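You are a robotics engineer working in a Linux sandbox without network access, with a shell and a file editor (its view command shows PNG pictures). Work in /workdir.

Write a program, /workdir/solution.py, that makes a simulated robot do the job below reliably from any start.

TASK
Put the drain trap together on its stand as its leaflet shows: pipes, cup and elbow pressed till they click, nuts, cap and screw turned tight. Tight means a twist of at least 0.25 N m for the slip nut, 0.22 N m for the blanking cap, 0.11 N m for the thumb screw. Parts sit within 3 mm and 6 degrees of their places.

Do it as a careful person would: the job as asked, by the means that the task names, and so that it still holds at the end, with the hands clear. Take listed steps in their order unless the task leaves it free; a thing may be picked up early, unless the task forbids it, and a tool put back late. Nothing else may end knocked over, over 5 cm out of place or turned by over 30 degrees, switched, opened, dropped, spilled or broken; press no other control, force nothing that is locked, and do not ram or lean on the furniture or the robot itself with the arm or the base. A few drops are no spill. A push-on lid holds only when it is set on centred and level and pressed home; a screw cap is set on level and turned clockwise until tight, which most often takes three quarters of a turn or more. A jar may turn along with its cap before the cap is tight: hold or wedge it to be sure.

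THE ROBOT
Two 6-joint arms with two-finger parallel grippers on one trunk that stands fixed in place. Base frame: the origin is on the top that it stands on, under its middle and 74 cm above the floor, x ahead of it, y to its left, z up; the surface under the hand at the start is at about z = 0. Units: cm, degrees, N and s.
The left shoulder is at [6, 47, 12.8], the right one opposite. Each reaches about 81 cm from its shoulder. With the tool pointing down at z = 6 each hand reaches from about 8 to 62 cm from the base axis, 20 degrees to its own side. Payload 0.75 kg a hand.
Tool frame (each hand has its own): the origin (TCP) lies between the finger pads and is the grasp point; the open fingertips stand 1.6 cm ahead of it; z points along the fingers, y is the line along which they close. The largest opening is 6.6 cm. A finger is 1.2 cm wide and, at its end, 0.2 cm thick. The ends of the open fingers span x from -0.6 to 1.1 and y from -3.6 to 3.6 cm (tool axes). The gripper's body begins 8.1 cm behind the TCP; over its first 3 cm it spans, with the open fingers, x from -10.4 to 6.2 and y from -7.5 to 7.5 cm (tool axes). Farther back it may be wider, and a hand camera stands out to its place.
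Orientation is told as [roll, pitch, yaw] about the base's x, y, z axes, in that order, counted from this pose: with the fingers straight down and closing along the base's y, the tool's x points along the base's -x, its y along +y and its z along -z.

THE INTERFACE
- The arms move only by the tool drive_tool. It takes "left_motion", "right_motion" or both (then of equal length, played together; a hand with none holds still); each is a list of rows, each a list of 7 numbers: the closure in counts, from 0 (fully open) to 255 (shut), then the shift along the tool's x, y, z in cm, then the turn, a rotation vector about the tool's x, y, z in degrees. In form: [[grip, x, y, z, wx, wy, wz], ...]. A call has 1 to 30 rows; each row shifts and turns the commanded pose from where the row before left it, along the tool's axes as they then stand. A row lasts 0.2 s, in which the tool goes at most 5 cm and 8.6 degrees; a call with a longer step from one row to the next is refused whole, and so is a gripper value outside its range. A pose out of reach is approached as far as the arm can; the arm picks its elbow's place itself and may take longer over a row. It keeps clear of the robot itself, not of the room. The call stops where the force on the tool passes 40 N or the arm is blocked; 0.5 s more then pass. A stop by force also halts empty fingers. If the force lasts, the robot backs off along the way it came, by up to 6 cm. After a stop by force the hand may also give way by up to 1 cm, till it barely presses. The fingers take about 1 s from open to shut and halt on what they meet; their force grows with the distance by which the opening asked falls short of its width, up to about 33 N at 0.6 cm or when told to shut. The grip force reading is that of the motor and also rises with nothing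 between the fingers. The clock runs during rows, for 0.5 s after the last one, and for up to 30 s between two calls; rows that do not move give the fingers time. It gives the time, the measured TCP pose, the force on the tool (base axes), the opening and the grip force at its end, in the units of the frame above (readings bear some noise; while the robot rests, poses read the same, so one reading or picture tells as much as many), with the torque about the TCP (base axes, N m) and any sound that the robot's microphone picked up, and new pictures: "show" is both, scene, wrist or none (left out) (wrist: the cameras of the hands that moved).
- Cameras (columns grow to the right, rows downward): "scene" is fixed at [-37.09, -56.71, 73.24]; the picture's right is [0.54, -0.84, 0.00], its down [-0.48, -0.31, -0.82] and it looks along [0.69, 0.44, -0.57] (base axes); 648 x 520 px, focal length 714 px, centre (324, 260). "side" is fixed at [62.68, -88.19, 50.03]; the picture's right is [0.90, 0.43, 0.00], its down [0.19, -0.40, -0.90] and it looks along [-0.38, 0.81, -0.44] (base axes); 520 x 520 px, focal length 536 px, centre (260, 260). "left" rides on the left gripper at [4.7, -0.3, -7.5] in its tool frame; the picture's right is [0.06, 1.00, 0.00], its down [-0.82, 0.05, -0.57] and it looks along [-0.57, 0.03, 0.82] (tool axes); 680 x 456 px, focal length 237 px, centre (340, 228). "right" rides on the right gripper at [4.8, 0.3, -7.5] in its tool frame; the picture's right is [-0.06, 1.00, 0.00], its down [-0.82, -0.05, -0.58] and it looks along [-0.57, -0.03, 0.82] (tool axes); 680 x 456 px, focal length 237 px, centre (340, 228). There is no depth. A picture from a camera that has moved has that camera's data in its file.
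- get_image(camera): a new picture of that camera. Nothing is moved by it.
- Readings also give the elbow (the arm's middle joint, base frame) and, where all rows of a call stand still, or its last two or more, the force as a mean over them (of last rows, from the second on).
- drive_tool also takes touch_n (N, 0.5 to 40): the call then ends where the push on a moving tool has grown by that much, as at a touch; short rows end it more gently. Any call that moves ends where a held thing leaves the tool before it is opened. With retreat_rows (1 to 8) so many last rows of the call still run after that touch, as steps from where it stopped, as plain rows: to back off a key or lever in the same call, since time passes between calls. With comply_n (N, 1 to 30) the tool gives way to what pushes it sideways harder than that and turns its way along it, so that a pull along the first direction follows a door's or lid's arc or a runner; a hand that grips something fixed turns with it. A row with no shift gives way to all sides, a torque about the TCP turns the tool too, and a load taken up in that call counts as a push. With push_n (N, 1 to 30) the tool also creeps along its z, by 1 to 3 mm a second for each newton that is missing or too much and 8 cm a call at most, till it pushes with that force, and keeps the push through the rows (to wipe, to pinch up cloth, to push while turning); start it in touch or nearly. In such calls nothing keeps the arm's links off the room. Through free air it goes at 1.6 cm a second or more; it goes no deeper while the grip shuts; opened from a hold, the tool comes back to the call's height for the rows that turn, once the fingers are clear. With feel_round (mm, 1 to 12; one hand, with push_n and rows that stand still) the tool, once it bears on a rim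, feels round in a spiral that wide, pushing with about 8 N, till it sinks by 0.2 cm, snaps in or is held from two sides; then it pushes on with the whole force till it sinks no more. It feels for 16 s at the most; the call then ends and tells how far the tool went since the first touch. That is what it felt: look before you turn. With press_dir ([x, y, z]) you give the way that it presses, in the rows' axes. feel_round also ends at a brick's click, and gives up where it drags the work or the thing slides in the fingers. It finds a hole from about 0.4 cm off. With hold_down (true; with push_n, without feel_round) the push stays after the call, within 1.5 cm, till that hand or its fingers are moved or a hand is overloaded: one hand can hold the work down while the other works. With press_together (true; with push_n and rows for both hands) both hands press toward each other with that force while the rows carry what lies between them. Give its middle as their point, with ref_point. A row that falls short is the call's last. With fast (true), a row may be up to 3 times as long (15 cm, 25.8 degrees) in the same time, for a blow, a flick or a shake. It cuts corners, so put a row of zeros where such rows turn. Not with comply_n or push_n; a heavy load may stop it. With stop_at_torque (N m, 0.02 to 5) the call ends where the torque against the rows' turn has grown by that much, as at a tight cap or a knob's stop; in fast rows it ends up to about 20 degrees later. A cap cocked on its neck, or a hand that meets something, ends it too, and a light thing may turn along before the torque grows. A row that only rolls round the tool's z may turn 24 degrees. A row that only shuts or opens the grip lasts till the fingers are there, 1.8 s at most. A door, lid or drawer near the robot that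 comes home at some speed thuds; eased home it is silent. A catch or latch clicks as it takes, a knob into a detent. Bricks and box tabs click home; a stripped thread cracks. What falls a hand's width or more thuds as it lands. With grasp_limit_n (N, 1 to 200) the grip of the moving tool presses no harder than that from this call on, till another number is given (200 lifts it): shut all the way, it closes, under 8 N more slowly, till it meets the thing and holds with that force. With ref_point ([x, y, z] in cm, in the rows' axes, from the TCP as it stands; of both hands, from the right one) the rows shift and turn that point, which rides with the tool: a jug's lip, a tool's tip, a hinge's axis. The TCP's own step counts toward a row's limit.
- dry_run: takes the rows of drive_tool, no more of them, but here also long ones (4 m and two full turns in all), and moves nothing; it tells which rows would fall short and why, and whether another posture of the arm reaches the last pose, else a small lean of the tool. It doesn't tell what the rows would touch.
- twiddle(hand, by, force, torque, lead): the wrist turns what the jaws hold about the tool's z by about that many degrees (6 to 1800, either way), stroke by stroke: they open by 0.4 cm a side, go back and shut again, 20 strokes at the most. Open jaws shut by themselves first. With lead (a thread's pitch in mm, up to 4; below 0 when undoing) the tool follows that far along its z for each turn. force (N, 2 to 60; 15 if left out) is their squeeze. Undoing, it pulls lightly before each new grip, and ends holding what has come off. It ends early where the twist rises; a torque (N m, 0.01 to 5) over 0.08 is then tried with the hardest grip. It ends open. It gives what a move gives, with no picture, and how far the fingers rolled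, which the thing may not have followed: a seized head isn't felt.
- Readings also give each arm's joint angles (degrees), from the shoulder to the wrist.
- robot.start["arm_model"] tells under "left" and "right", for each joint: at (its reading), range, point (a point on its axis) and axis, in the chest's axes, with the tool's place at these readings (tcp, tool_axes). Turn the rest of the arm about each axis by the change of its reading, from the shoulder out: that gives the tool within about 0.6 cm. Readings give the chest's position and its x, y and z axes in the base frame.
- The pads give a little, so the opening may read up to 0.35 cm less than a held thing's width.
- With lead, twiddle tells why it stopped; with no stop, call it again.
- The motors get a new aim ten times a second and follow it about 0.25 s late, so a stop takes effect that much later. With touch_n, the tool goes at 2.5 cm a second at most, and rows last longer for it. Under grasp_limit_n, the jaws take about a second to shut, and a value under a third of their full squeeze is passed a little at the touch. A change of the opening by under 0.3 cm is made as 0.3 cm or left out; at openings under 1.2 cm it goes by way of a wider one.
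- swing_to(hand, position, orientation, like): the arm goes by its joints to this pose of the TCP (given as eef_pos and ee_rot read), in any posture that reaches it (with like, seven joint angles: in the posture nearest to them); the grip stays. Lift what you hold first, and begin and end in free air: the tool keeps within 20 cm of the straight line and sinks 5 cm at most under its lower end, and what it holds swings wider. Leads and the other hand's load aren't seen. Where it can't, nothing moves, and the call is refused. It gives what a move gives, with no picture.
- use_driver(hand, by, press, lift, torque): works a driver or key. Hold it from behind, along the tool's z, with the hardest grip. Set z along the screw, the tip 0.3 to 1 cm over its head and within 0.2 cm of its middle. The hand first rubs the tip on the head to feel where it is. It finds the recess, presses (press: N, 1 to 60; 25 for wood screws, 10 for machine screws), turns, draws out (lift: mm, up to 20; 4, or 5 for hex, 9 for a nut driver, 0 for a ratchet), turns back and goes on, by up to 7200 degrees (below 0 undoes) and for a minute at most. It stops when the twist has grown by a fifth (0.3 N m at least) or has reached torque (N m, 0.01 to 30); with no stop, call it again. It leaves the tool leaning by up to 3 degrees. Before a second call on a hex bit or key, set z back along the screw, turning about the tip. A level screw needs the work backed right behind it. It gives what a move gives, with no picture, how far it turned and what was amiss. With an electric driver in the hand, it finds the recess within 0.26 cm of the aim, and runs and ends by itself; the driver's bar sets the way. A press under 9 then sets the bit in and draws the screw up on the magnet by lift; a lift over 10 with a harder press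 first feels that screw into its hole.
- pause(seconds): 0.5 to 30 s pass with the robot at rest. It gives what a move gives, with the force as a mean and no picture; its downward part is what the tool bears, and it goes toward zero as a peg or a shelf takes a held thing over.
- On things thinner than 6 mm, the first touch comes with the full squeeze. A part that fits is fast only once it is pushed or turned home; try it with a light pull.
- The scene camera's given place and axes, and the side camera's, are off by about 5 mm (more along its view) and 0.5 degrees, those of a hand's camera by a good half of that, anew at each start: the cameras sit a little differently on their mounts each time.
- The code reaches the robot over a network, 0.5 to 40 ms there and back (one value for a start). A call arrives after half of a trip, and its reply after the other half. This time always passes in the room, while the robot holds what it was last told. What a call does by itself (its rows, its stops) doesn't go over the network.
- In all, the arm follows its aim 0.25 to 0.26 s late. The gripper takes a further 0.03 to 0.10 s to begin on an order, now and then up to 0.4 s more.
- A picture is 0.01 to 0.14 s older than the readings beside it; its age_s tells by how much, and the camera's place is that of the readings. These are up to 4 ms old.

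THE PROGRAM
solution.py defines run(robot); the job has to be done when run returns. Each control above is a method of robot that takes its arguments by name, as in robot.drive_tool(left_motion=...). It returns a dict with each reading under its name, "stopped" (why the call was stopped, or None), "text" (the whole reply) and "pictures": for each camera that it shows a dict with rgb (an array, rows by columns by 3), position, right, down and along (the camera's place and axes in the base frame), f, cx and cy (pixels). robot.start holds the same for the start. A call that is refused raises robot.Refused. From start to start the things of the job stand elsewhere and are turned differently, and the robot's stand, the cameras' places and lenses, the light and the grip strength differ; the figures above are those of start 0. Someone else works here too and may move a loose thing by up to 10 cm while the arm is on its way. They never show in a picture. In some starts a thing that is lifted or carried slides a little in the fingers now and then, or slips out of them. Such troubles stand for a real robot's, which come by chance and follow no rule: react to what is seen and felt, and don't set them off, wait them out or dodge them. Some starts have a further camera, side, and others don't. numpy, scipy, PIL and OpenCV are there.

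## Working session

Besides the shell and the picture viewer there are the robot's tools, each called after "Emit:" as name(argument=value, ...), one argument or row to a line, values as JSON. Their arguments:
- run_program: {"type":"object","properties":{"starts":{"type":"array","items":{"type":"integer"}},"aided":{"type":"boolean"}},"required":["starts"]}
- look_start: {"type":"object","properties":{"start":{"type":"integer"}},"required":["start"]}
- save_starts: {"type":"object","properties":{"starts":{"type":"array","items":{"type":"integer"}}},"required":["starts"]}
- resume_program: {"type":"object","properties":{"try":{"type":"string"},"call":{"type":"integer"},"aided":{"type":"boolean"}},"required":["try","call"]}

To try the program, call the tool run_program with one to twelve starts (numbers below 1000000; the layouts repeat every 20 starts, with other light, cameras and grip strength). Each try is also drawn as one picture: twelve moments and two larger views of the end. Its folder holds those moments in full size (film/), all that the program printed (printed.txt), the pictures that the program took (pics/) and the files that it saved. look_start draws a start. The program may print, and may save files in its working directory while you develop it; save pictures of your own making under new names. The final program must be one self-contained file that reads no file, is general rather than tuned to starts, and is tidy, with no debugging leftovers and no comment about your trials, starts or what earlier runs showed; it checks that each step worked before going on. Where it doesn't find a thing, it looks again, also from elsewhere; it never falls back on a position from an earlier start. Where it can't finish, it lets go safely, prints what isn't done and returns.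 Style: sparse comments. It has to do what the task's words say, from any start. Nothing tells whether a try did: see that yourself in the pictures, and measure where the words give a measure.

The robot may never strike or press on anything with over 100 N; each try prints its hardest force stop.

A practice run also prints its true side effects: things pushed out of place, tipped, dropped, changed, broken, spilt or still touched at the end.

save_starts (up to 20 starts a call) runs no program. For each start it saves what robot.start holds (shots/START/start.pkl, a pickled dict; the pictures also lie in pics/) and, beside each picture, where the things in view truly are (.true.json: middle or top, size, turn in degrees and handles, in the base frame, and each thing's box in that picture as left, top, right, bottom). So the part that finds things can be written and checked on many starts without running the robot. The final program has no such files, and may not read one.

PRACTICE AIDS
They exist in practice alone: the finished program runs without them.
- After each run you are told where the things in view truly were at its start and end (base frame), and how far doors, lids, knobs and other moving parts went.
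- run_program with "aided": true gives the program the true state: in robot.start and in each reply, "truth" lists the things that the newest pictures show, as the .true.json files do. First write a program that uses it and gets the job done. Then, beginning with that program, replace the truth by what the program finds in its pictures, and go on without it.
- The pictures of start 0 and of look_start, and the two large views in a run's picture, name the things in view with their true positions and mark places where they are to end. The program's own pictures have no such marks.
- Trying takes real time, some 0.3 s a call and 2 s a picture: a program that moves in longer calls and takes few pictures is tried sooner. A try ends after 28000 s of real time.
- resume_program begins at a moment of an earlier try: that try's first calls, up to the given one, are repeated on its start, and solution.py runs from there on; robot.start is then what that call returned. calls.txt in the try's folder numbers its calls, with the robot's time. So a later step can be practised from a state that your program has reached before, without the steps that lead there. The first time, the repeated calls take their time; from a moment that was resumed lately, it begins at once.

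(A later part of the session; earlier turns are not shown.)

```bash
cd /workdir; cat src/i_find.py; cat src/f_parts.py
```

```text
# ---------------------------------------------------------------- finding loose parts

GRID = np.stack(np.meshgrid(np.arange(-26, 27, 0.4), np.arange(-56, 58, 0.4), indexing="ij"), -1)
WOOD = (BOARD, TABLE, HOLDER)
BRIGHTNESS = {"white": (-0.3, 9), "grey": (-0.7, 0.05), "black": (-9, -0.6), "metal": (-0.7, 9)}
VIVID = ("brass", "red", "blue")
SURVEYS = ([(4, 8), (17, 8), (17, 22), (4, 22), (4, 36), (17, 36)], [(-10, 8), (-17, 12), (-10, 22), (-6, 38), (10, 44), (22, 29), (10, 15)],
           [(-4, 4), (4, 4), (0, 12)])
ON_PLATE = [np.array([x, y, 2.5]) for x in (-3.4, 3.4) for y in np.arange(-10.5, 11, 3)] + [np.array([0, y, 2.5]) for y in (-10.5, 4, 11)]


def family(part):
    return part.colour if part.colour in VIVID else "plain"


def tints(rgb, wood=(1, 0, 0)):
    """Warmth, greenness and brightness of colours, against those of the wooden board."""
    r, g, b = np.moveaxis(np.log(rgb + 6.0), -1, 0)
    return (r - b) / wood[0], g - (r + b) / 2 - wood[1], (r + g + b) / 3 - wood[2]


def likeness(view, uv, colour):
    warm, green, _ = tints(view.look_up(view.rgb, uv), view.wood)
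    if colour == "brass":
        return np.clip((warm - 1.25) / 0.4, 0, 1) * np.clip(green / 0.08, 0, 1)
    if colour == "red":
        return np.clip(-green / 0.1 - 2, 0, 1)
    if colour == "blue":
        return np.clip(-2 * warm - 0.6, 0, 1)
    return np.clip((0.75 - warm) / 0.3, 0, 1) * np.clip(2 * warm + 2, 0, 1)


def shows(view, P, solids):
    """Which of the points the picture shows, past the fingers and these solids."""
    uv, depth = view.project(P)
    seen = (view.look_up(view.free, uv) > 0) & (depth > 3)
    seen[seen] = cast(solids + view.hidden_by, view.eye, P[seen] - view.eye) > 1
    return seen


def best_views(views, point, solids):
    """The pictures that show a place whole, the nearest first."""
    P = point + np.array([(3 * math.cos(a), 3 * math.sin(a), 0.5) for a in range(6)] + [(0, 0, 0.5), (0, 0, 2.5)])
    ranked = [(norm(view.eye - point) * (1 + 2.5 * (1 - shows(view, P, solids).mean())), k) for k, view in enumerate(views) if shows(view, P[6:7], solids)[0]]
    return [views[k] for _, k in sorted(ranked)]


def spots(views, colour, solids, nearest, on_wood):
    """Places, from x = nearest on, where the pictures agree on something of that colour."""
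    found = []
    for height, least in ((0.3, 0.08), (1.0, 0.08)) if colour in VIVID else ((0.4, 0.2), (1.5, 0.2), (3.7, 0.17)):
        P = np.dstack([GRID, ground(GRID) + height]).reshape(-1, 3)
        votes, weights = np.zeros(len(P)), np.full(len(P), 0.15)
        for view in views:
            far = np.linalg.norm(P - view.eye, axis=1)
            k = np.flatnonzero((far < 60) & (P[:, 0] > nearest))
            k = k[shows(view, P[k], solids)]
            if on_wood:
                k = k[np.isinf(cast([s for s in solids if s[0] not in (BOARD, TABLE, LEAFLETS)], view.eye, P[k] - view.eye))]
                k = k[view.on_level(view.project(P[k])[0], 0)[:, 0] < 26]
            weights[k] += (20 / np.maximum(far[k], 20)) ** 2
            votes[k] += (20 / np.maximum(far[k], 20)) ** 2 * likeness(view, view.project(P[k])[0], colour)
        share = ((votes / weights) ** 2).reshape(GRID.shape[:2])
        blobs = cv2.GaussianBlur(share, (0, 0), 4.2 if height < 3 else 3)
        peaks = (blobs == cv2.dilate(blobs, np.ones((9, 9)))) & (blobs > least * (1 if height < 3 else 1.3))
        found += list(zip(blobs[peaks], P[peaks.ravel()]))
    kept = []
    for _, P in sorted(found, key=lambda spot: -spot[0]):
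        if all(norm((P - other)[:2]) > 1.5 for other in kept):
            kept.append(P)
    return kept


def postures(part):
    """The ways in which a part may be turned where it lies."""
    tilts = {"long pipe": (0, 78, 90, 102, 180), "short pipe": (0, 75, 90, 105, 180), "thumb screw": (72, 90, 108, 180),
             "waste cup": (0, 16, 32, 52, 70, 88, 106, 124, 164, 180), "outlet elbow": (74, 90, 106),
             "strainer dome": (0, 16, 74, 90, 106, 180)}.get(part.name, (0, 15, 30) if part.half < 0.4 else (0, 16, 32, 48, 90, 164, 180))
    rolls = [(tilt, roll) for tilt in tilts for roll in ((-90, 90) if len(part.spins) == 1 else (0,))]
    if len(part.spins) == 1:
        rolls += [(90, roll) for roll in (-110, -70, 70, 110, 180)] + [(0.1, 0), (50, 0)]
    found = []
    for tilt, roll in rolls:
        count = 24 if len(part.spins) == 1 else max(1, round(24 * math.sin(tilt * DEG)))
        found += list(turns(2, np.arange(count) * 2 * math.pi / count) @ turns(1, tilt * DEG) @ turns(2, roll * DEG))
    return found


def resting(part, R, xy):
    """The height of a part's middle when it rests, turned by R, at each place xy."""
    skin = part.skin @ R.T
    skin = skin[skin[:, 2] < skin[:, 2].min() + 2.2]
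    return (ground(np.asarray(xy)[..., None, :] + skin[:, :2]) - skin[:, 2]).max(-1)


def upright_spin(part, T):
    """The same pose, spun about the part's axis so that its y is level."""
    if len(part.spins) == 1 or abs(T[2, 2]) > 0.9995:
        return T
    return T @ pose(R=turns(2, math.atan2(T[2, 1], T[2, 0])))


def wobble(part, T):
    """How far a pose is from one in which the part could rest."""
    xy, centre = np.array([(0, 0), (0.35, 0), (-0.35, 0), (0, 0.35), (0, -0.35)]), apply(T, part.balance)
    rises = []
    for lean in [np.zeros(3)] + [np.array([math.cos(a), math.sin(a), 0]) * 11 * DEG for a in np.arange(8) * math.pi / 4]:
        L = twist(np.r_[0, 0, 0, lean], centre) @ T
        rises.append(resting(part, L[:3, :3], L[:2, 3] + xy) - L[2, 3])
    return float((np.maximum(rises[0] - np.min(rises, 0) - 0.02, 0) * 6 + np.maximum(np.abs(rises[0]) - 0.3, 0)).min())


def oddness(part, T):
    """What speaks against a pose before any picture is seen."""
    return 4 * min(wobble(part, T), 1) + 3 * (T[2, 2] < -0.7 and part.kind != "push")


def slots(T, view):
    """The evidence of the band of slots round the dome."""
    out = turns(2, np.arange(48) * math.pi / 24)[:, :, 0] @ T[:3, :3].T
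    X = apply(T, (0, 0, 0.4)) + 1.45 * out
    X = X[((view.eye - X) * out).sum(1) > 0.1 * norm(view.eye - X[0])]
    if len(X) < 6:
        return 0.0
    uv, n, _ = view.lines(X, np.tile(T[:3, 2], (len(X), 1)), X[0])
    return 14 * (view.peaks(uv, n, 3)[1][:, 0].mean() - 0.35)


def evidence(part, fit, view, scene):
    """How much of a picture's edges and colours the part explains in this pose."""
    T = fit.T
    (u, v), depth = view.project(T[:3, 3])
    scale = view.f * norm(T[:3, 3] - view.eye) / max(depth, 2) ** 2
    steps = np.arange(-part.size - 0.8, part.size + 0.8, 0.2) * scale
    uv = np.stack(np.meshgrid(u + steps, v + steps), -1)
    rays = view.rays(uv).reshape(-1, 3)
    near = cast(part.solids(T), view.eye, rays).reshape(uv.shape[:2])
    others = cast([solid for solid in scene if solid[0] not in WOOD] + view.hidden_by, view.eye, rays).reshape(near.shape)
    clear = (view.look_up(view.free, uv) > 0) & (others >= near - 0.5)
    inside, body = np.isfinite(near) & clear, np.isfinite(near).astype(np.uint8)
    rim = (cv2.dilate(body, np.ones((7, 7))) > cv2.dilate(body, np.ones((3, 3)))) & clear
    if inside.sum() < 8:
        return 0.0
    low, high = BRIGHTNESS.get(part.colour, (-9, 9))
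    bright = np.median(tints(view.look_up(view.rgb, uv[inside]), view.wood)[2])
    like = np.minimum(likeness(view, uv, part.colour) + 0.3 * (part.colour == "metal") * inside, 1)
    filled = np.where(np.isinf(others) | (part.colour in VIVID), like - 0.6, np.minimum(like - 0.6, 0.1))[inside].sum()
    area = 0.04 * (1.6 * filled - 0.6 * like[rim].sum() - 2 * inside.sum() * max(low - bright, bright - high, 0))
    chance = 0.2 + 0.15 * np.isfinite(others[inside]).mean()
    if part.name == "strainer dome":
        area += slots(T, view)
    return area * (2.5 if part.colour in VIVID else 1) + (fit.score - chance) * fit.count * 3 * max(depth, 6) / view.f


def guesses(part, view, xy):
    """Rough poses of a part near xy that suit a picture, the best first."""
    grid = np.stack(np.meshgrid(*[np.arange(-6, 7) * 0.28] * 2), -1).reshape(-1, 2) + xy
    ranked, maps = [], view.maps()
    for R in postures(part):
        places = np.c_[grid, resting(part, R, grid)]
        T = pose(places[len(places) // 2], R)
        X, tangent, w = view.edges(part.solids(T), (), 5.0)
        if len(X):
            uv, n, G = view.lines(X, tangent, T[:3, 3])
            way = np.rint(np.arctan2(n[:, 1], n[:, 0]) * 8 / math.pi).astype(int) % 8
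            ij = ((uv[:, :, None] + G[:, :, :3] @ (places - T[:3, 3]).T) / 2 + 0.5).astype(int)
            value = w @ (maps[way[:, None], np.clip(ij[:, 1], 0, maps.shape[1] - 1), np.clip(ij[:, 0], 0, maps.shape[2] - 1)] - 0.15)
            ranked.append((value.max(), pose(places[np.argmax(value)], R)))
    ranked.sort(key=lambda entry: -entry[0])
    ranked = ranked[:30] + [entry for entry in ranked[30:] if entry[1][2, 2] > 0.999]
    return [T for _, T in sorted(ranked, key=lambda entry: -entry[0] * (1 - 0.1 * oddness(part, entry[1])))]


def alike(part, A, B, times=1):
    turn = apart(A, B)[1] if len(part.spins) == 1 else angle(A[:3, 2], B[:3, 2])
    return apart(A, B)[0] < 0.25 * times and turn < 5 * DEG * times


def locate(part, views, starts, scene):
    """The pose, among those near the given ones, that the pictures bear out best; the first picture is the nearest."""
    edges_of, fits = edges_for(part.shapes, [solid for solid in scene if solid[0] not in (BOARD, TABLE, LEAFLETS)]), []
    for T in starts:
        fit = refine(views[:1], edges_of, T, spread((0.3, 0.3, 0.15), 5 if abs(T[2, 2]) < 0.999 else (1, 1, 5)), reach=4)
        if not any(alike(part, fit.T, other.T) for other in fits):
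            fit.merit = evidence(part, fit, views[0], scene) - oddness(part, fit.T)
            fits.append(fit)
    fits = sorted(fits, key=lambda fit: -fit.merit)[:4]
    for fit in fits:
        if fit.merit > max(fits[0].merit - 10, 0):
            for view in views[1:]:
                fit.merit += 0.6 * evidence(part, refine([view], edges_of, fit.T, spread(0.35, 2), reach=5), view, scene)
    return max(fits, key=lambda fit: fit.merit, default=None)


def assign(parts, table, depth=4):
    """Total merit and the fit for each part (or None), such that no two of them fill the same room."""
    merit = np.array([[fit.merit if fit else 0.0 for fit in row] + [2.0] * len(parts) for row in table])
    chosen = [(i, j) for i, j in zip(*linear_sum_assignment(-merit)) if j < len(table[i]) and table[i][j]]
    for (i, j), (k, n) in itertools.combinations(chosen, 2):
        A, B = table[i][j].T, table[k][n].T
        if apart(A, B)[0] < 1.2 or (parts[i].shapes[0].distance(apply(inv(table[i][j].T @ parts[i].shapes[0].at) @ B, parts[k].skin)) < 0).mean() > 0.15:
            options = []
            for a, b in sorted(((i, j), (k, n)), key=lambda cell: merit[cell])[:1 + (depth > 0)]:
                fewer = [[None if fit is table[a][b] else fit for fit in row] for row in table]
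                options.append(assign(parts, fewer, depth - 1))
            return max(options, key=lambda option: option[0])
    fits = dict(chosen)
    return sum(merit[cell] - 2 for cell in chosen), [table[i][fits[i]] if i in fits else None for i in range(len(parts))]


class Finder(Cell):
    def prepare(self, view):
        """Readies a picture for the search for parts, by blanking the edges that the furniture explains."""
        view.wood = view.arm.wood
        X = view.edges(place([BOARD, PLATE, LEAFLETS], np.eye(4)), SCREENS, 1.0)[0]
        view.ignored = np.rint(view.project(X)[0])
        view.lighten()
        return view

    def scenery(self):
        return self.fixed + [solid for part in self.parts if part.placed for solid in part.solids()]

    def sweep(self, places):
        """Pictures of the places from well above, and the colour of the board in them."""
        views = []
        for x, y in places:
            try:
                views.append(self.sight(np.array([x, y, 1.5]), 22, (36, 48), more=UNSEEN, arms=[self.arms[int(y < 0)]]))
                views[-1].lighten()
            except Trouble:
                continue
        board = np.stack(np.meshgrid(np.arange(6, 17), np.arange(-32, 33), [BOARD_TOP + 0.05]), -1).reshape(-1, 3)
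        for arm in self.arms:
            own = [view for view in views if view.arm is arm]
            if arm.wood is None and own:
                colours = [view.look_up(view.rgb, view.project(board[shows(view, board, SCREENS + LANDMARKS)])[0]) for view in own]
                arm.wood = np.median(tints(np.concatenate(colours)), 1)
        return [self.prepare(view) for view in views]

    def survey(self):
        """Finds all the parts that are not yet on the trap."""
        loose = [part for part in self.parts if not part.placed and all(arm.held is not part for arm in self.arms)]
        kinds, scene, views, columns, examined = {part.name: part for part in loose}, self.scenery(), [], [], []
        for part in loose:
            part.T = None
        self.landmarks, self.host = LANDMARKS, None
        for count, places in enumerate(SURVEYS):
            views += self.sweep([(x, y * arm.side) for arm in self.arms for x, y in places])
            for name, T in PEGGED:
                near = best_views(views, T[:3, 3], scene)[:2]
                if name in kinds and near:
                    columns.append({name: locate(kinds[name], near, [T], [solid for solid in scene if solid[0] not in PEGS])})
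                    columns[-1][name].merit += oddness(kinds[name], columns[-1][name].T)
                    if columns[-1][name].merit > 8:
                        examined.append((family(kinds[name]), T[:3, 3], kinds[name].radius + 0.6))
                    note("pegged", name, columns[-1][name].merit)
            found = []
            for colour in {family(part) for part in loose if part.T is None}:
                points = spots(views, colour, scene, -22 if count else -12, count < 2 or colour not in VIVID)
                found += [(colour, P) for P in points + (ON_PLATE if count == 2 and colour not in VIVID else [])]
            for colour, P in sorted(found, key=lambda spot: spot[1][1]):
                if any(colour == other and norm((P - Q)[:2]) < radius for other, Q, radius in examined):
                    continue
                examined.append((colour, P, 1.2))
                try:
                    views.append(self.prepare(self.sight(P, 14, more=UNSEEN)))
                except Trouble:
                    pass
                near = best_views(views, P, scene)[:3]
                if near:
                    columns.append({name: locate(part, near, guesses(part, near[0], P[:2])[:8], scene) for name, part in kinds.items() if family(part) == colour})
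                    for view in views:
                        view.lighten()
                    note("spot", P, near[0], {name: round(fit.merit, 1) for name, fit in columns[-1].items() if fit and fit.merit > 3})
            for part, fit in zip(loose, assign(loose, [[column.get(part.name) for column in columns] for part in loose])[1]):
                part.T = fit.T if fit else None
                note("found", part.name, fit.merit if fit else 0, part)
            if all(part.T is not None for part in loose):
                break


# ---------------------------------------------------------------- the stand and the parts

BOARD_TOP = 0.9
INLET, OUTLET, BRANCH = np.array([0, 1.07, 10.95]), np.array([0, -7.46, 10.95]), np.array([0, 8.59, 9.48])
BOARD = Box((-8, -34, 0), (18, 34, BOARD_TOP), 1, 0.3)
PLATE = Box((-5, -12, BOARD_TOP), (5, 12, 1.88), 1, 0.5)
SOCKET = [(0, -3.6, 0), (2.08, -3.6, 0), (2.08, -2.0, 0), (2.17, -2.0, 0.3), (2.17, -0.14), (2.06, 0, 0.4), (1.8, 0, 0.4),
          (1.64, -0.15), (1.64, -2.0, 0.4), (0, -2.0)]
SPOUT = [(0, -2.8, 0), (1.28, -2.8, 0), (1.28, -1.3, 0), (1.37, -1.25, 0), (1.37, -0.3, 0.3), (1.26, 0), (0.66, 0, 0.5),
         (0.66, 0.12, 0), (0.55, 0.23, 0.5), (0, 0.23)]
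BEND = [(0, (INLET[1] + OUTLET[1]) / 2 + 4.265 * math.cos(a), 8.3 - 4.265 * math.sin(a)) for a in np.linspace(0, math.pi, 5)]
PIPEWORK = ([rod(a, b, 2.0) for a, b in zip(BEND, BEND[1:])] + [rod((0, 1, 5.6), (0, 9.4, 5.0), 1.2), rod((0, 8.6, 5), (0, 8.6, 7), 1.2),
            Box((-1.2, 7.2, 1.9), (1.2, 9.2, 4.2)), Box((-2.3, -4.6, 1.9), (2.3, -1.8, 3.6))])
MOUTHS = [Lathe(SOCKET, pose(INLET)), Lathe(SOCKET, pose(OUTLET)), Lathe(SPOUT, pose(BRANCH))]
HOLDER = Lathe([(0, 0.9, 0), (0.98, 0.9, 0.3), (0.98, 2.2, 0.5), (0, 2.2)], pose((13.55, 0.05, 0)))
PEGS = [shape for y, r, bar in ((28, 1.45, 2.2), (-28, 1.45, 2.2), (20, 1.72, 3.0), (-20, 0.5, 1.45))
        for shape in (rod((-3.5, y, 0.9), (-3.5, y, 2.1), r), Box((-4.1, y - bar, 0.9), (-2.9, y + bar, 1.8)))]
LEAFLETS = Box((0, -64, -3), (12, 64, 29.8), at=pose((25.1, 0, 0), turns(1, math.atan(0.5))))
BASKET = Box((-10.2, -71, 0), (21.4, -44, 8.5))
TABLE, WALL = Box((-60, -120, -9), (60, 120, 0)), Box((-60, 64, 0), (60, 90, 120))
MOUTH_SOLIDS = place(MOUTHS, np.eye(4))
STAND = place([PLATE], np.eye(4)) + MOUTH_SOLIDS
LANDMARKS = place([BOARD, HOLDER], np.eye(4)) + STAND
SCREENS = place(PIPEWORK, np.eye(4))
ROOM = place(PEGS + [TABLE, WALL, LEAFLETS, BASKET, Box((-5, -66, 8), (16, -49, 12))], np.eye(4))


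PEGGED = [(name, pose((-3.5, y, z))) for name, y, z in (("branch washer", -20, 2.0), ("pipe seal", 28, 2.1), ("pipe seal", -28, 2.1), ("waste gasket", 20, 2.0))]
UNSEEN = place([Box((-9, -46, 0), (27, 46, 6.5)), Box((-4, -12, 0), (4, 12, 13))], np.eye(4))


def ground(P):
    """The height of what bears a loose part, under points P."""
    x, y = P[..., 0], P[..., 1]
    z = np.where((np.abs(x - 5) < 13) & (np.abs(y) < 34), BOARD_TOP, 0)
    return np.maximum(np.where((np.abs(x) < 5) & (np.abs(y) < 12), 1.88, z), (x - 25.1) * 2)


class Part:
    """A part of the trap, with its frame at its middle and z up as it is fitted. Heights given here count from its foot.

    A hold is (height, width, depth of that spot in the fingers). The part is brought to its seat from the height
    lift above it, would catch on a rim at the height rim, and is let go at the height start."""

    def __init__(self, name, colour, kind, outline, holds, seat, lift, start=0.0, torque=0.0, squeeze=200):
        self.name, self.colour, self.kind, self.lift, self.start = name, colour, kind, lift, start
        self.torque, self.squeeze = torque, squeeze
        self.half = max(p[1] for p in outline) / 2
        self.radius = max(p[0] for p in outline)
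        self.size = math.hypot(self.radius, self.half)
        self.shapes = [Lathe(outline, pose((0, 0, -self.half)))]
        self.skin = self.shapes[0].skin(0.9)
        self.seat = pose(np.add(seat, (0, 0, self.half)))
        self.spins = np.arange(24) * 15 * DEG
        self.holds = [(pose((0, 0, height - self.half)), width, depth) for height, width, depth in holds]
        self.tilts, self.lean, self.sink = np.r_[-7, 7, np.arange(-165, 181, 15)] * DEG, 32 * DEG, 0.0
        self.T = self.in_hand = self.host = self.top = self.rim = None
        self.placed = self.done = self.slender = False
        self.tried = []

    def finished(self):
        return self.done if self.kind in ("push", "thread") else self.placed

    def solids(self, T=None):
        return place(self.shapes, self.T if T is None else T)


def ring(inner, outer, thick):
    return [(inner, 0, 0.3), (outer, 0, 0.5), (outer, thick), (inner, thick)]


def pipe(length):
    return [(1.12, 0), (1.47, 0, 0.5), (1.6, 0.15, 0.5), (1.6, length - 1.2), (1.34, length - 1.2, 0.5), (1.34, length), (1.12, length)]


def make_seal(mouth, length):
    """A seal is too soft to be held across; it is pinched by its wall."""
    seal = Part("pipe seal", "blue", "ring", ring(1.66, 2.05, 0.6), [], mouth, length - 1.2, length - 1.85)
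    seal.holds = [(pose((0, y, 0.25)), 0.38, 1.56) for y in (-1.85, 1.85)]
    seal.tilts, seal.sink = np.array([-21, -14, -7, 0, 7, 14, 21]) * DEG, 0.45
    return seal


def make_gasket():
    gasket = Part("waste gasket", "black", "ring", ring(2.06, 2.87, 0.4), [], INLET + 9 * EZ, 1.5, 0.3, squeeze=12)
    gasket.holds = [(pose((0, y, 0.35)), 0.8, 1.56) for y in (-2.45, 2.45)]
    gasket.tilts, gasket.sink = np.arange(-12, 13, 6) * DEG, 0.55
    return gasket


def make_elbow():
    outline = [(0, 1.2), (1.4, 1.2, 0), (1.4, 0), (1.76, 0), (1.76, 2.05, 0.4), (1.76, 3.9, 0.5), (1.05, 4.6, 0.7), (0, 4.6)]
    elbow = Part("outlet elbow", "grey", "push", outline, [(3.0, 3.52, 0.6)], OUTLET + 3 * EZ, 2.2)
    spout = pose((0, 0, 2.9 - elbow.half), align(EZ, EX))
    elbow.shapes.append(Lathe([(0, 1, 0), (1.5, 1, 0), (1.5, 3.22), (1.25, 3.22), (1.25, 1.9, 0), (0, 1.9)], spout))
    elbow.skin = np.vstack([shape.skin(0.9) for shape in elbow.shapes])
    spots = [(elbow.holds[0][0], 3.52, 0.6, 180), (pose((0, 0, 0.7 - elbow.half)), 3.52, 0.6, 30), (spout @ pose((0, 0, 2.7)), 3.0, 0.6, 30),
             (pose((0, 0, 0.45 - elbow.half)), 3.52, 0.95, 30), (spout @ pose((0, 0, 2.9)), 3.0, 0.95, 30)]
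    elbow.holds = [(F @ pose(R=turns(2, a * DEG)), width, depth) for F, width, depth, step in spots for a in range(0, 360, step)]
    elbow.seat[:3, :3], elbow.spins = turns(2, -math.pi / 2), np.zeros(1)
    return elbow


def make_parts():
    nut = [(2.23, 0), (2.6, 0), (2.6, 1.97), (1.64, 1.97), (1.64, 1.7, 0.3), (2.23, 1.7, 0)]
    cap = [(0, 1.4), (1.42, 1.4, 0), (1.42, 0), (1.78, 0), (1.78, 1.75, 0.7), (1.65, 1.88, 0.5), (0, 1.88)]
    cup = [(0.34, 1.3, 0), (1.38, 1.3, 0), (1.38, 0), (1.79, 0), (1.79, 2.17, 0.3), (2.69, 2.17), (2.69, 4.0), (1.97, 4.0, 0.3), (2.0, 4.24, 0.5),
           (1.83, 4.24), (1.83, 2.7, 0.5), (0.34, 2.7)]
    flange = [(0.41, 0, 0.3), (1.655, 0), (1.655, 1.3, 0.3), (2.825, 1.3, 0.5), (2.825, 1.6), (1.505, 1.6), (1.505, 0.35, 0.3), (0.41, 0.35)]
    dome = [(0, 3.3), (1.14, 3.3, 0), (1.14, 0), (1.45, 0, 0.4), (1.45, 1.38), (1.45, 3.15, 0.4), (1.45, 3.58), (1.26, 3.8), (0, 3.8)]
    screw = [(0, 0), (0.28, 0), (0.28, 1.08, 0.3), (0.6, 1.08), (0.6, 2.5, 0.3), (0.85, 2.5), (0.85, 4.1), (0, 4.1)]
    stacks = ((INLET, 8.2), (OUTLET, 6.2))
    parts = [Part("branch washer", "red", "ring", ring(0.73, 1.27, 0.4), [(0.2, 2.54, 1.1), (0.2, 2.54, 1.42)], BRANCH, 1.5, squeeze=5),
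             Part("long pipe", "white", "push", pipe(8.2), [(z, 3.2, 0.6) for z in (6.0, 4.6, 3.0, 1.4)] + [(z, 3.2, 1.15) for z in (5.6, 1.6)], INLET - 2 * EZ, 3.0),
             Part("short pipe", "grey", "push", pipe(6.2), [(z, 3.2, 0.6) for z in (4.0, 2.7, 1.2)] + [(z, 3.2, 1.15) for z in (3.9, 1.2)], OUTLET - 2 * EZ, 3.0),
             Part("blanking cap", "black", "thread", cap, [(1.05, 3.5, 0.8), (1.3, 3.5, 1.1)], BRANCH - EZ, 2.6, 0.95, 0.22),
             *[make_seal(mouth, length) for mouth, length in stacks],
             *[Part("slip nut", "white", "thread", nut, [(1.1, 5.1, 0.8), (1.3, 5.1, 1.1)], mouth - 1.1 * EZ, length + 0.1, length - 4.5, 0.25) for mouth, length in stacks],
             Part("waste cup", "white", "push", cup, [(3.1, 5.34, 0.7), (1.0, 3.6, 0.7)], INLET + 5 * EZ, 2.2),
             make_elbow(),
             make_gasket(),
             Part("waste flange", "metal", "lay", flange, [(1.45, 5.7, 1.1), (0.5, 3.36, 0.9)], INLET + 8.1 * EZ, 2.5, 0.4),
             Part("thumb screw", "brass", "thread", screw, [(3.4, 1.74, 0.9), (3.4, 1.74, 1.2), (1.8, 1.2, 1.25)], INLET + 7.35 * EZ, 2.1, 0.6, 0.11),
             Part("strainer dome", "metal", "lay", dome, [(2.8, 2.9, 0.7), (1.2, 2.9, 0.7), (2.6, 2.9, 1.15)], INLET + 8.4 * EZ, 4.0, 0.2)]
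    for k, host in ((4, 1), (5, 2), (6, 1), (7, 2), (8, 1), (9, 2), (10, 8), (11, 8), (12, 11), (13, 11)):
        parts[k].host = parts[host]
    for k, top in ((1, 7.0), (2, 5.0), (8, 2.7), (9, 4.6), (11, 0.35), (12, 4.1), (13, 3.8)):
        parts[k].top = (top, 3.7, True) if k < 3 else (top, 0.5, False)
    for k, rim in ((1, 2.0), (2, 2.0), (8, 1.2), (9, 1.2), (10, None), (11, 1.15), (12, 1.05), (13, 1.3)):
        parts[k].rim, parts[k].lean = rim, (7 if k == 12 else 17) * DEG
    parts[1].slender = parts[2].slender = parts[12].slender = True
    for part in parts:
        grid = np.random.default_rng(0).uniform(-part.size, part.size, (20000, 3))
        part.balance = grid[clearance(part.solids(np.eye(4)), grid[:, None]) < 0].mean(0) * ((1, 0, 1) if len(part.spins) == 1 else EZ)
    return parts
```

```bash
cd /workdir; cat src/k_handle.py src/h_cell.py
```

```text
# ---------------------------------------------------------------- taking, passing and carrying parts

FLIP = pose(R=DOWN)


class Handler(Finder):
    def watch(self, arm, part, doubt):
        """Looks for a part that is not in this hand, near where it should be."""
        view = self.prepare(self.look(arm))
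        blockers = SCREENS + STAND + self.part_solids([part]) + hand_solids(self.other(arm).tool, self.other(arm).gap)
        fit = search([view], edges_for(part.shapes, blockers), part.T, doubt, 1200, 3)
        fit.view = view
        note("watch", arm.name, part.name, view, fit, untwist(fit.T @ inv(part.T), part.T[:3, 3]))
        return fit

    def confirm(self, part, fit):
        """Makes sure that a loose part still lies as it did."""
        view, scene = fit.view, LANDMARKS + SCREENS + ROOM + self.part_solids([part])
        merit = evidence(part, fit, view, scene)
        rival = locate(part, [view], guesses(part, view, fit.T[:2, 3])[:8], scene)
        note("confirm", merit, rival.merit if rival else 0)
        if rival and rival.merit > max(1.25 * merit + 3, 5) and not alike(part, rival.T, fit.T, 3):
            part.T = rival.T
        elif fit.score < (0.4 if merit < 1 else 0.2):
            part.T = None
        elif not alike(part, fit.T, part.T, 5):
            part.T = fit.T
        else:
            return
        raise Trouble("the %s does not lie as it did" % part.name)

    def grab(self, arm, part, G, width, opening, squeeze):
        """Comes to the part along the fingers, watching it, and closes on it."""
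        passed, arm.opening, arm.grip = self.other(arm).held is part, opening, counts(opening)
        ready = arm.leaned(part.T @ G @ pose((0, 0, -5.5)))
        self.travel(arm, ready)
        arm.settle(ready, 0.3, tries=2)
        first = spread(0.4, 5) if passed else spread((0.2, 0.2, 0.35), 2) if part.placed else spread((0.5, 0.5, 0.2), 5)
        for back, doubt in ((2.4, first), (0, spread(0.15, 2))):
            fit = self.watch(arm, part, doubt * (0.15 if part.placed and part.slender else 1))
            if not passed and not part.placed:
                self.confirm(part, fit)
            if fit.score > 0.2:
                part.T = pose(fit.T[:3, 3], part.T[:3, :3]) if part.placed else fit.T
            elif back and not (part.placed and part.slender):
                raise Trouble("the %s is not to be seen" % part.name)
            if not part.placed and self.free(arm, arm.inverse(arm.leaned(part.T @ G))[None], self.trap_solids(), opening)[0] < -0.7:
                raise Trouble("the trap is in the way to the " + part.name)
            arm.glide(arm.leaned(part.T @ G @ pose((0, 0, -back))), 1.0, rest=1)
            if back:
                arm.settle(arm.leaned(part.T @ G @ pose((0, 0, -back))), 0.3, tries=2)
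        off, tip = apart(arm.tool, part.T @ G)[0], apply(part.T @ G, 1.56 * EZ)
        flat = part.kind == "ring" and not part.sink and not passed and tip[2] - ground(tip) < 0.55
        if off < 0.8:
            off = arm.settle(arm.leaned(part.T @ G), 0.13, scale=(1, 1, 0.3 if flat else 1), tries=3)
        if off > 0.5:
            raise Trouble("the hand is held off the " + part.name)
        sink = max(tip[2] - ground(tip), 0) + 0.15 if flat else part.sink
        if sink:
            arm.glide(shifted(part.T @ G, -sink * EZ), 0.3, rest=2, touching=True)
        if sink or part.placed:
            arm.bear(arm.tool, -4 * flat)
        T = inv(arm.tool) @ part.T
        reply = arm.fingers(0, squeeze)
        note("grab", off, arm.gap, width, reply)
        if abs(arm.gap - width + 0.1) > min(0.4 if part.kind == "ring" else 0.6, 0.5 * width):
            raise Trouble("the fingers missed the " + part.name)
        T[:3, :3] = align(T[:3, 2], T[:3, 2] * [1, 0, 1]) @ T[:3, :3] if abs(G[2, 1]) < 0.01 else T[:3, :3]
        T[1, 3] = inv(G)[1, 3]
        arm.hold(part, T)

    def check_hold(self, arm, trusting=False):
        """Measures how the part lies in the fingers, or with trusting only looks for a plain slide. Gives the picture."""
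        part, view = arm.held, self.look(arm)
        T, R, scene = arm.tool @ part.in_hand, arm.tool[:3, :3], SCREENS + STAND + self.part_solids()
        edges_of, ring = edges_for(part.shapes, scene), part.kind == "ring"
        fit = search([view], edges_of, T, spread((0.2, 0.06, 0.2), (0.4, 1, 0.4) if ring else (1.5, 4, 1.5), R) * (0.04 if trusting else 1), 800, 3)
        slid = search([view], edges_of, T, spread((0.3, 0.1, 0.3), (3, 8, 3), R) if ring else spread((0.6, 0.1, 0.6), (4, 14, 4), R), 3000, 4)
        note("hold", arm.name, part.name, view, fit, untwist(inv(arm.tool) @ fit.T @ inv(part.in_hand), part.in_hand[:3, 3]), "wide", slid.score)
        if slid.score > fit.score + (0.13 if trusting else 0.08) and slid.count > 0.7 * fit.count:
            fit = slid
            note("slid", untwist(inv(arm.tool) @ fit.T @ inv(part.in_hand), part.in_hand[:3, 3]))
        elif trusting and fit.score > 0.25:
            return view
        if part in self.parts[1:3] and not trusting:
            flipped = search([view], edges_of, fit.T @ FLIP, spread((0.3, 0.1, 0.3), (1.5, 4, 1.5), R), 800, 3)
            note("flipped", fit.score, flipped.score)
            fit = flipped if flipped.score > max(fit.score + 0.08, 0.4) else fit
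        if fit.score < 0.35 and not ring:
            starts = [twist(np.r_[-back * R[:, 2], turn * DEG * R[:, 1]], apply(arm.tool, 0.9 * EZ)) @ T for turn in range(-40, 41, 20) for back in (0, 1.2)]
            fits = [fit] + [search([view], edges_of, start, spread((0.4, 0.1, 0.4), (3, 8, 3), R), 800, 2) for start in starts]
            merits = [evidence(part, other, view, scene) + 2 * (other is fit) for other in fits]
            fit = fits[int(np.argmax(merits))]
            note("swung", np.array(merits), fit, untwist(inv(arm.tool) @ fit.T @ inv(part.in_hand), part.in_hand[:3, 3]))
        if fit.score > 0.25:
            part.in_hand = inv(arm.tool) @ fit.T
        return view

    def pick(self, grips, arms):
        part = grips.part
        part.T, self.landmarks, self.host = upright_spin(part, part.T), LANDMARKS, None
        arm, G, width, opening = grips.pick(arms, part.tried)
        part.tried.append((arm, part.T @ G))
        self.park(self.other(arm))
        arm.loosen()
        self.grab(arm, part, G, width, opening, part.squeeze)
        arm.glide(arm.within_reach(shifted(arm.tool, 4.5 * EZ)), 1.0, rest=1)
        self.check_hold(arm)
        part.tried.pop()
        return arm

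    def hand_over(self, grips, giver):
        part, taker = grips.part, self.other(giver)
        T, G, width = grips.exchange(giver)
        self.travel(giver, T)
        self.check_hold(giver)
        part.T = giver.tool @ part.in_hand
        self.grab(taker, part, G, width, min(width + SPREAD_OPEN, OPEN), part.squeeze)
        giver.held = None
        self.let_go(giver, part, 1.2, 7)
        self.check_hold(taker)
        self.park(giver)
        return taker

    def let_go(self, arm, part, wider, back):
        """Opens the fingers and draws them back, at least till they are clear of the part."""
        arm.held, arm.opening = None, min(arm.gap + wider, OPEN)
        arm.fingers(arm.opening)
        tips = (apply(inv(arm.tool) @ part.T, part.skin) if part.T is not None else np.zeros((1, 3)))[:, 2].min()
        arm.glide(arm.leaned(arm.tool @ pose((0, 0, -min(max(back, 3.3 - tips), 9)))), 1.0, rest=1)

    def lay_down(self, grips, arm, taker=None):
        """Sets the held part down on a free spot, which the taker is to reach."""
        part, self.landmarks, self.host = arm.held, LANDMARKS, None
        self.park(self.other(arm))
        for _ in range(3):
            (T, rest), before = grips.free_spot(arm, taker), part.in_hand
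            self.travel(arm, arm.leaned(shifted(T, 3 * EZ)))
            self.check_hold(arm)
            if alike(part, before, part.in_hand, 2):
                break
        arm.glide(T, 0.5, rest=2)
        part.T = rest
        self.let_go(arm, part, 1.2, 5.5)
        part.T = self.watch(arm, part, spread((0.4, 0.4, 0.1), 4)).T

    def fetch(self, grips):
        """Takes the part up, into a hand that can bring it to its seat. Gives that arm and the part's pose there."""
        part = grips.part
        arm = next((arm for arm in self.arms if arm.held is part), None) or self.pick(grips, self.arms)
        for count in range(6):
            held, other = inv(part.in_hand), self.other(arm)
            cost = grips.seat_costs(arm, held[None], np.array([arm.gap + 0.1]))[0]
            passing = np.inf if part.sink else (grips.meeting(held, arm.gap + 0.15).min(1) + grips.outlook[other]).min()
            relay = grips.relay if (arm.tool @ part.in_hand)[2, 2] > 0.5 or np.isinf(passing) else np.inf
            note("options", cost.min(), passing, relay)
            if cost.min() < min(passing, relay) + 0.3 + 0.5 * count ** 2:
                return arm, part.seat @ grips.spun[np.argmin(cost)]
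            if passing < relay:
                arm = self.hand_over(grips, arm)
            else:
                self.lay_down(grips, arm, grips.fitter)
                arm = self.pick(grips, [grips.fitter])
        raise Trouble("no grip brings the %s to its place" % part.name)

    def withdraw(self, arm):
        """After a mishap: takes the hand clear of what it is near."""
        arm.relax()
        if arm.held and arm.held.placed:
            arm.held = None
        if not arm.held:
            arm.fingers(max(arm.opening, arm.gap))
        for way in ((arm.held.lift + 1) * EZ,) if arm.held else (-4 * arm.tool[:3, 2], 3 * EZ):
            near = self.free(arm, arm.joints[None], self.obstacles(arm) + (UNSEEN if any(part.T is None for part in self.parts) else []))[0] < 1.2
            goal = arm.leaned(shifted(arm.tool, way))
            if near and arm.room(arm.inverse(goal)) > -3 * DEG:
                arm.glide(goal, 0.8, rest=1)


# ---------------------------------------------------------------- both arms in the room

LINK = [Lathe([(0, -4), (r, -3), (r, n + 3), (0, n + 4)]) for r, n in ((3.8, 30.6), (3.6, 30.0))]


class Cell:
    """The arms, the parts and what is known of their places."""

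    def __init__(self, robot):
        self.robot, self.parts = robot, make_parts()
        self.ears, self.landmarks, self.host = Ears(), LANDMARKS, None
        self.arms = [Arm(robot, hand, self.ears) for hand in HANDS]
        self.rng = np.random.default_rng(1)
        self.fixed = LANDMARKS + SCREENS + ROOM

    def other(self, arm):
        return self.arms[arm is self.arms[0]]

    def find_stand(self):
        pegged = [solid for name, T in PEGGED for solid in next(part for part in self.parts if part.name == name).solids(T)]
        pictures = self.robot.start["pictures"]
        for attempt in range(4):
            views = [View(pictures[name]) for name in (("scene",), ("scene", "side"), HANDS, ("scene",))[attempt] if name in pictures]
            wide = 1 + attempt // 2
            fit = max((search(views, lambda view, T: view.edges(place_all(LANDMARKS + pegged, T), (), 6.0),
                              pose((31 + x, y, 0), turns(2, yaw * DEG)), spread((2.5, 2.5, 0.4), (0.4, 0.4, 2)), 2500, 1)
                       for x in range(-9 * wide, 9 * wide + 1, 6) for y in range(-12 * wide, 12 * wide + 1, 6)
                       for yaw in ((0,) if attempt < 3 else (-12, -6, 6, 12))), key=lambda fit: fit.score)
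            if fit.score > 0.45:
                break
            pictures = {name: self.robot.get_image(camera=name)["pictures"][name] for name in pictures}
        else:
            raise Trouble("the trap's stand is not in view")
        yaw = math.atan2(fit.T[1, 0], fit.T[0, 0])
        base = inv(pose(fit.T[:3, 3] * [1, 1, 0], turns(2, yaw)))
        feet = [rod(arm.shoulder * [1, 1, 0], arm.shoulder * [1, 1, 0.2], 11) for arm in self.arms]
        self.fixed = self.fixed + place([rod((0, 0, 0), (0, 0, 12), 7), rod((0, 0, 6), (-22, 0, 60), 4)] + feet, base)
        for arm in self.arms:
            arm.state[0], arm.state[6:9] = -yaw, apply(base, arm.shoulder)
            arm.learn_mount(pictures[arm.name])
            self.look(arm, pictures[arm.name])

    def arm_solids(self, arm, joints=None, gap=None):
        joints = arm.joints if joints is None else joints
        _, elbow, wrist, _ = chain(arm.state[6:9], joints)
        tool = arm.forward(joints)
        links = [(link, pose(a, align(EZ, b - a))) for link, a, b in zip(LINK, (arm.state[6:9], elbow), (elbow, wrist))]
        return links + hand_solids(tool, gap or arm.gap) + (arm.held.solids(tool @ arm.held.in_hand) if arm.held else [])

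    def part_solids(self, but=()):
        held = [arm.held for arm in self.arms]
        return [solid for part in self.parts if part.T is not None and part not in but and part not in held for solid in part.solids()]

    def trap_solids(self):
        return SCREENS + MOUTH_SOLIDS + self.part_solids([part for part in self.parts if not part.placed])

    def obstacles(self, arm=None, but=()):
        return self.fixed + self.part_solids(but) + (self.arm_solids(self.other(arm)) if arm else [])

    def free(self, arm, joints, solids, gap=None, loaded=True):
        """The clearance of the arm, and of what it holds, for each set of joint angles."""
        centres, radii = hand_balls(max(arm.gap, OPEN * (1 - arm.grip / 255)) if gap is None else gap)
        if arm.held and loaded:
            skin = apply(arm.held.in_hand, arm.held.skin)
            centres, radii = np.vstack([centres, skin]), np.r_[radii, np.full(len(skin), 0.1)]
        T, elbow, wrist, _ = chain(arm.state[6:9], joints)
        s = np.linspace(0.17, 1, 6)[:, None]
        links = np.concatenate([wrist[:, None] + s * (elbow - wrist)[:, None], elbow[:, None] + s[:3] * (arm.state[6:9] - elbow)[:, None]], 1)
        return clearance(solids, np.concatenate([spread_over(T @ arm.tip(), centres), links], 1), np.r_[radii, np.full(9, 5.0)])

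    def look(self, arm, picture=None):
        known = [part for part in self.parts if part.done or (part.placed and part is self.host)]
        others = self.arm_solids(self.other(arm))
        scene = self.landmarks + [solid for part in known for solid in part.solids()], SCREENS + self.part_solids(known) + others
        view = arm.look(*scene, picture)
        if 0 < view.sure < (0.47 if self.landmarks is STAND else 0.35):
            before = arm.state, arm.doubt
            arm.loosen(6)
            again = arm.look(*scene, view.picture)
            if again.sure > max(view.sure + 0.09, 0.42):
                note("relocked", view.sure, again.sure, arm.state[6:9] - before[0][6:9])
                view = again
            else:
                arm.state, arm.doubt = before
        view.arm, view.hidden_by, view.wood = arm, others, arm.wood
        return view

    def route(self, arm, goal, solids, lane=1):
        """Joint angles to go by, so that the arm gets to the goal clear of everything; at the ends it may be narrow for a lane's length."""
        start, margin = arm.joints, 1.5
        ends = [(arm.forward(j), min(margin, float(self.free(arm, j[None], solids)[0]) - 0.1 - 0.05 * lane)) for j in (start, goal)]

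        def passable(a, b):
            joints = np.linspace(a, b, int(np.abs((b - a) * [55, 55, 50, 25, 25, 12]).sum() / 2.0) + 3)
            T = arm.forward(joints)
            need = margin
            for end, least in ends:
                way = np.linalg.norm(T[:, :3, 3] - end[:3, 3], axis=1) + 5 * np.linalg.norm(T[:, :3, :3] - end[:3, :3], axis=(1, 2))
                need = np.minimum(need, least + 0.2 * np.maximum(way - lane, 0))
            return all((self.free(arm, joints[k], solids) >= need[k]).all() for k in (slice(2, None, 5), slice(None)) if len(joints[k]))

        if passable(start, goal):
            return [goal]
        before, after = [(start, [])], [(goal, [goal])]
        for k in range(70):
            for tree, rival in ((before, after), (after, before)):
                if k < 5:
                    node, way = tree[0] if k < 2 else tree[-1]
                    via = arm.inverse(arm.within_reach(shifted(arm.forward(tree[0][0]), (4, 9, 15, 22, 30)[k] * EZ)))
                else:
                    node, way = tree[self.rng.integers(len(tree))]
                    via = node + self.rng.uniform(0, 0.7, 6) * (rival[-1][0] - node) + self.rng.normal(size=6) * [0.15, 0.15, 0.2, 0.3, 0.3, 0.4]
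                if arm.room(via) < 0 or via[4] < 0.2 or not passable(node, via):
                    continue
                way = way + [via] if tree is before else [via] + way
                tree.append((via, way))
                for far, rest in sorted(rival, key=lambda entry: norm(entry[0] - via))[:6]:
                    if passable(via, far):
                        path = [start] + (way + rest if tree is before else rest + way)
                        for i in range(len(path) - 2, 0, -1):
                            if passable(path[i - 1], path[i + 1]):
                                del path[i]
                        return path[1:]
        if lane == 1:
            return self.route(arm, goal, solids, 6)
        raise Trouble("no free way for the %s arm" % arm.name)

    def travel(self, arm, T, but=(), more=()):
        arm.fix_aim()
        goal, arm.slack = arm.inverse(T), 0.5 * arm.slack
        if arm.room(goal) < -3 * DEG:
            raise Trouble("out of reach")
        path, was = [], arm.joints
        for via in self.route(arm, goal, self.obstacles(arm, but) + list(more)):
            poses = arm.forward(np.linspace(was, via, 9))
            way, turn = np.sum([apart(A, B) for A, B in zip(poses, poses[1:])], 0)
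            path += list(was + eased(int(max(way / 2.8, turn / (5.5 * DEG))) + 2)[:, None] * (via - was))
            was = via
        reply = arm.follow(path, rest=1)
        if reply["stopped"]:
            raise Trouble("the %s arm was stopped on its way: %s" % (arm.name, reply["stopped"]))

    def sight(self, point, distance, ahead=(12, 42), unlike=(), more=(), arms=None):
        """A picture of a point from about that distance, by the empty hand that gets the best view of it."""
        count, best = 900, (np.inf,)
        solids, screens = self.obstacles() + list(more), LANDMARKS + SCREENS + self.part_solids([p for p in self.parts if not p.done])
        for arm in arms or [arm for arm in self.arms if not arm.held]:
            a, b, tilt, forward = (self.rng.uniform(*span, count) * DEG for span in ((-180, 180), (-180, 180), (0, 40), ahead))
            tools = np.tile(np.eye(4), (count, 1, 1))
            tools[:, :3, :3] = R = turns(2, a) @ turns(1, tilt) @ turns(2, b) @ DOWN
            rays = R[:, :, 2] * np.cos(forward)[:, None] - R[:, :, 0] * np.sin(forward)[:, None]
            far = distance * (1 + self.rng.uniform(0, 1, count) ** 2)
            tools[:, :3, 3] = point - far[:, None] * rays - R @ arm.mount[:3, 3]
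            joints = arm.inverse(tools)
            room = np.minimum(arm.room(joints), joints[:, 4] - 0.3)
            cost = (3 * np.log(far / distance) + 3 * (np.arccos(-rays[:, 2]) - 0.5) ** 2 + np.exp(-np.maximum(room, 0) / (8 * DEG))
                    + 0.35 * np.linalg.norm((joints - arm.joints) * [2, 2, 2, 1, 1, 0.6], axis=1))
            for view in unlike:
                cost += np.exp((rays @ unit(point - view.eye) - 1) / 0.1)
            cost[(room < 2 * DEG) | (tools[:, 2, 3] < 6)] = np.inf
            spots = point + np.array([(0, 0, 0), (2, 2, 0), (2, -2, 0), (-2, 2, 0), (-2, -2, 0)]) * distance / 15
            for k in np.argsort(cost):
                if cost[k] < best[0] and self.free(arm, joints[k:k + 1], solids, OPEN)[0] > 1.7:
                    eye = point - far[k] * rays[k]
                    value = cost[k] + 0.7 * (cast(screens, eye, spots - eye) < 0.8).sum()
                    if value < best[0]:
                        best = value, arm, tools[k]
        if len(best) == 1:
            raise Trouble("no hand gets a view")
        _, arm, T = best
        self.park(self.other(arm), more)
        arm.grip = 0
        self.travel(arm, T, more=more)
        return self.look(arm)

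    def park(self, arm, more=()):
        T = pose(arm.state[6:9] + [25, -arm.side * 9, 13], turns(2, -arm.side * 0.5) @ DOWN)
        if apart(arm.tool, T)[0] > 3:
            self.travel(arm, T, more=more)
```

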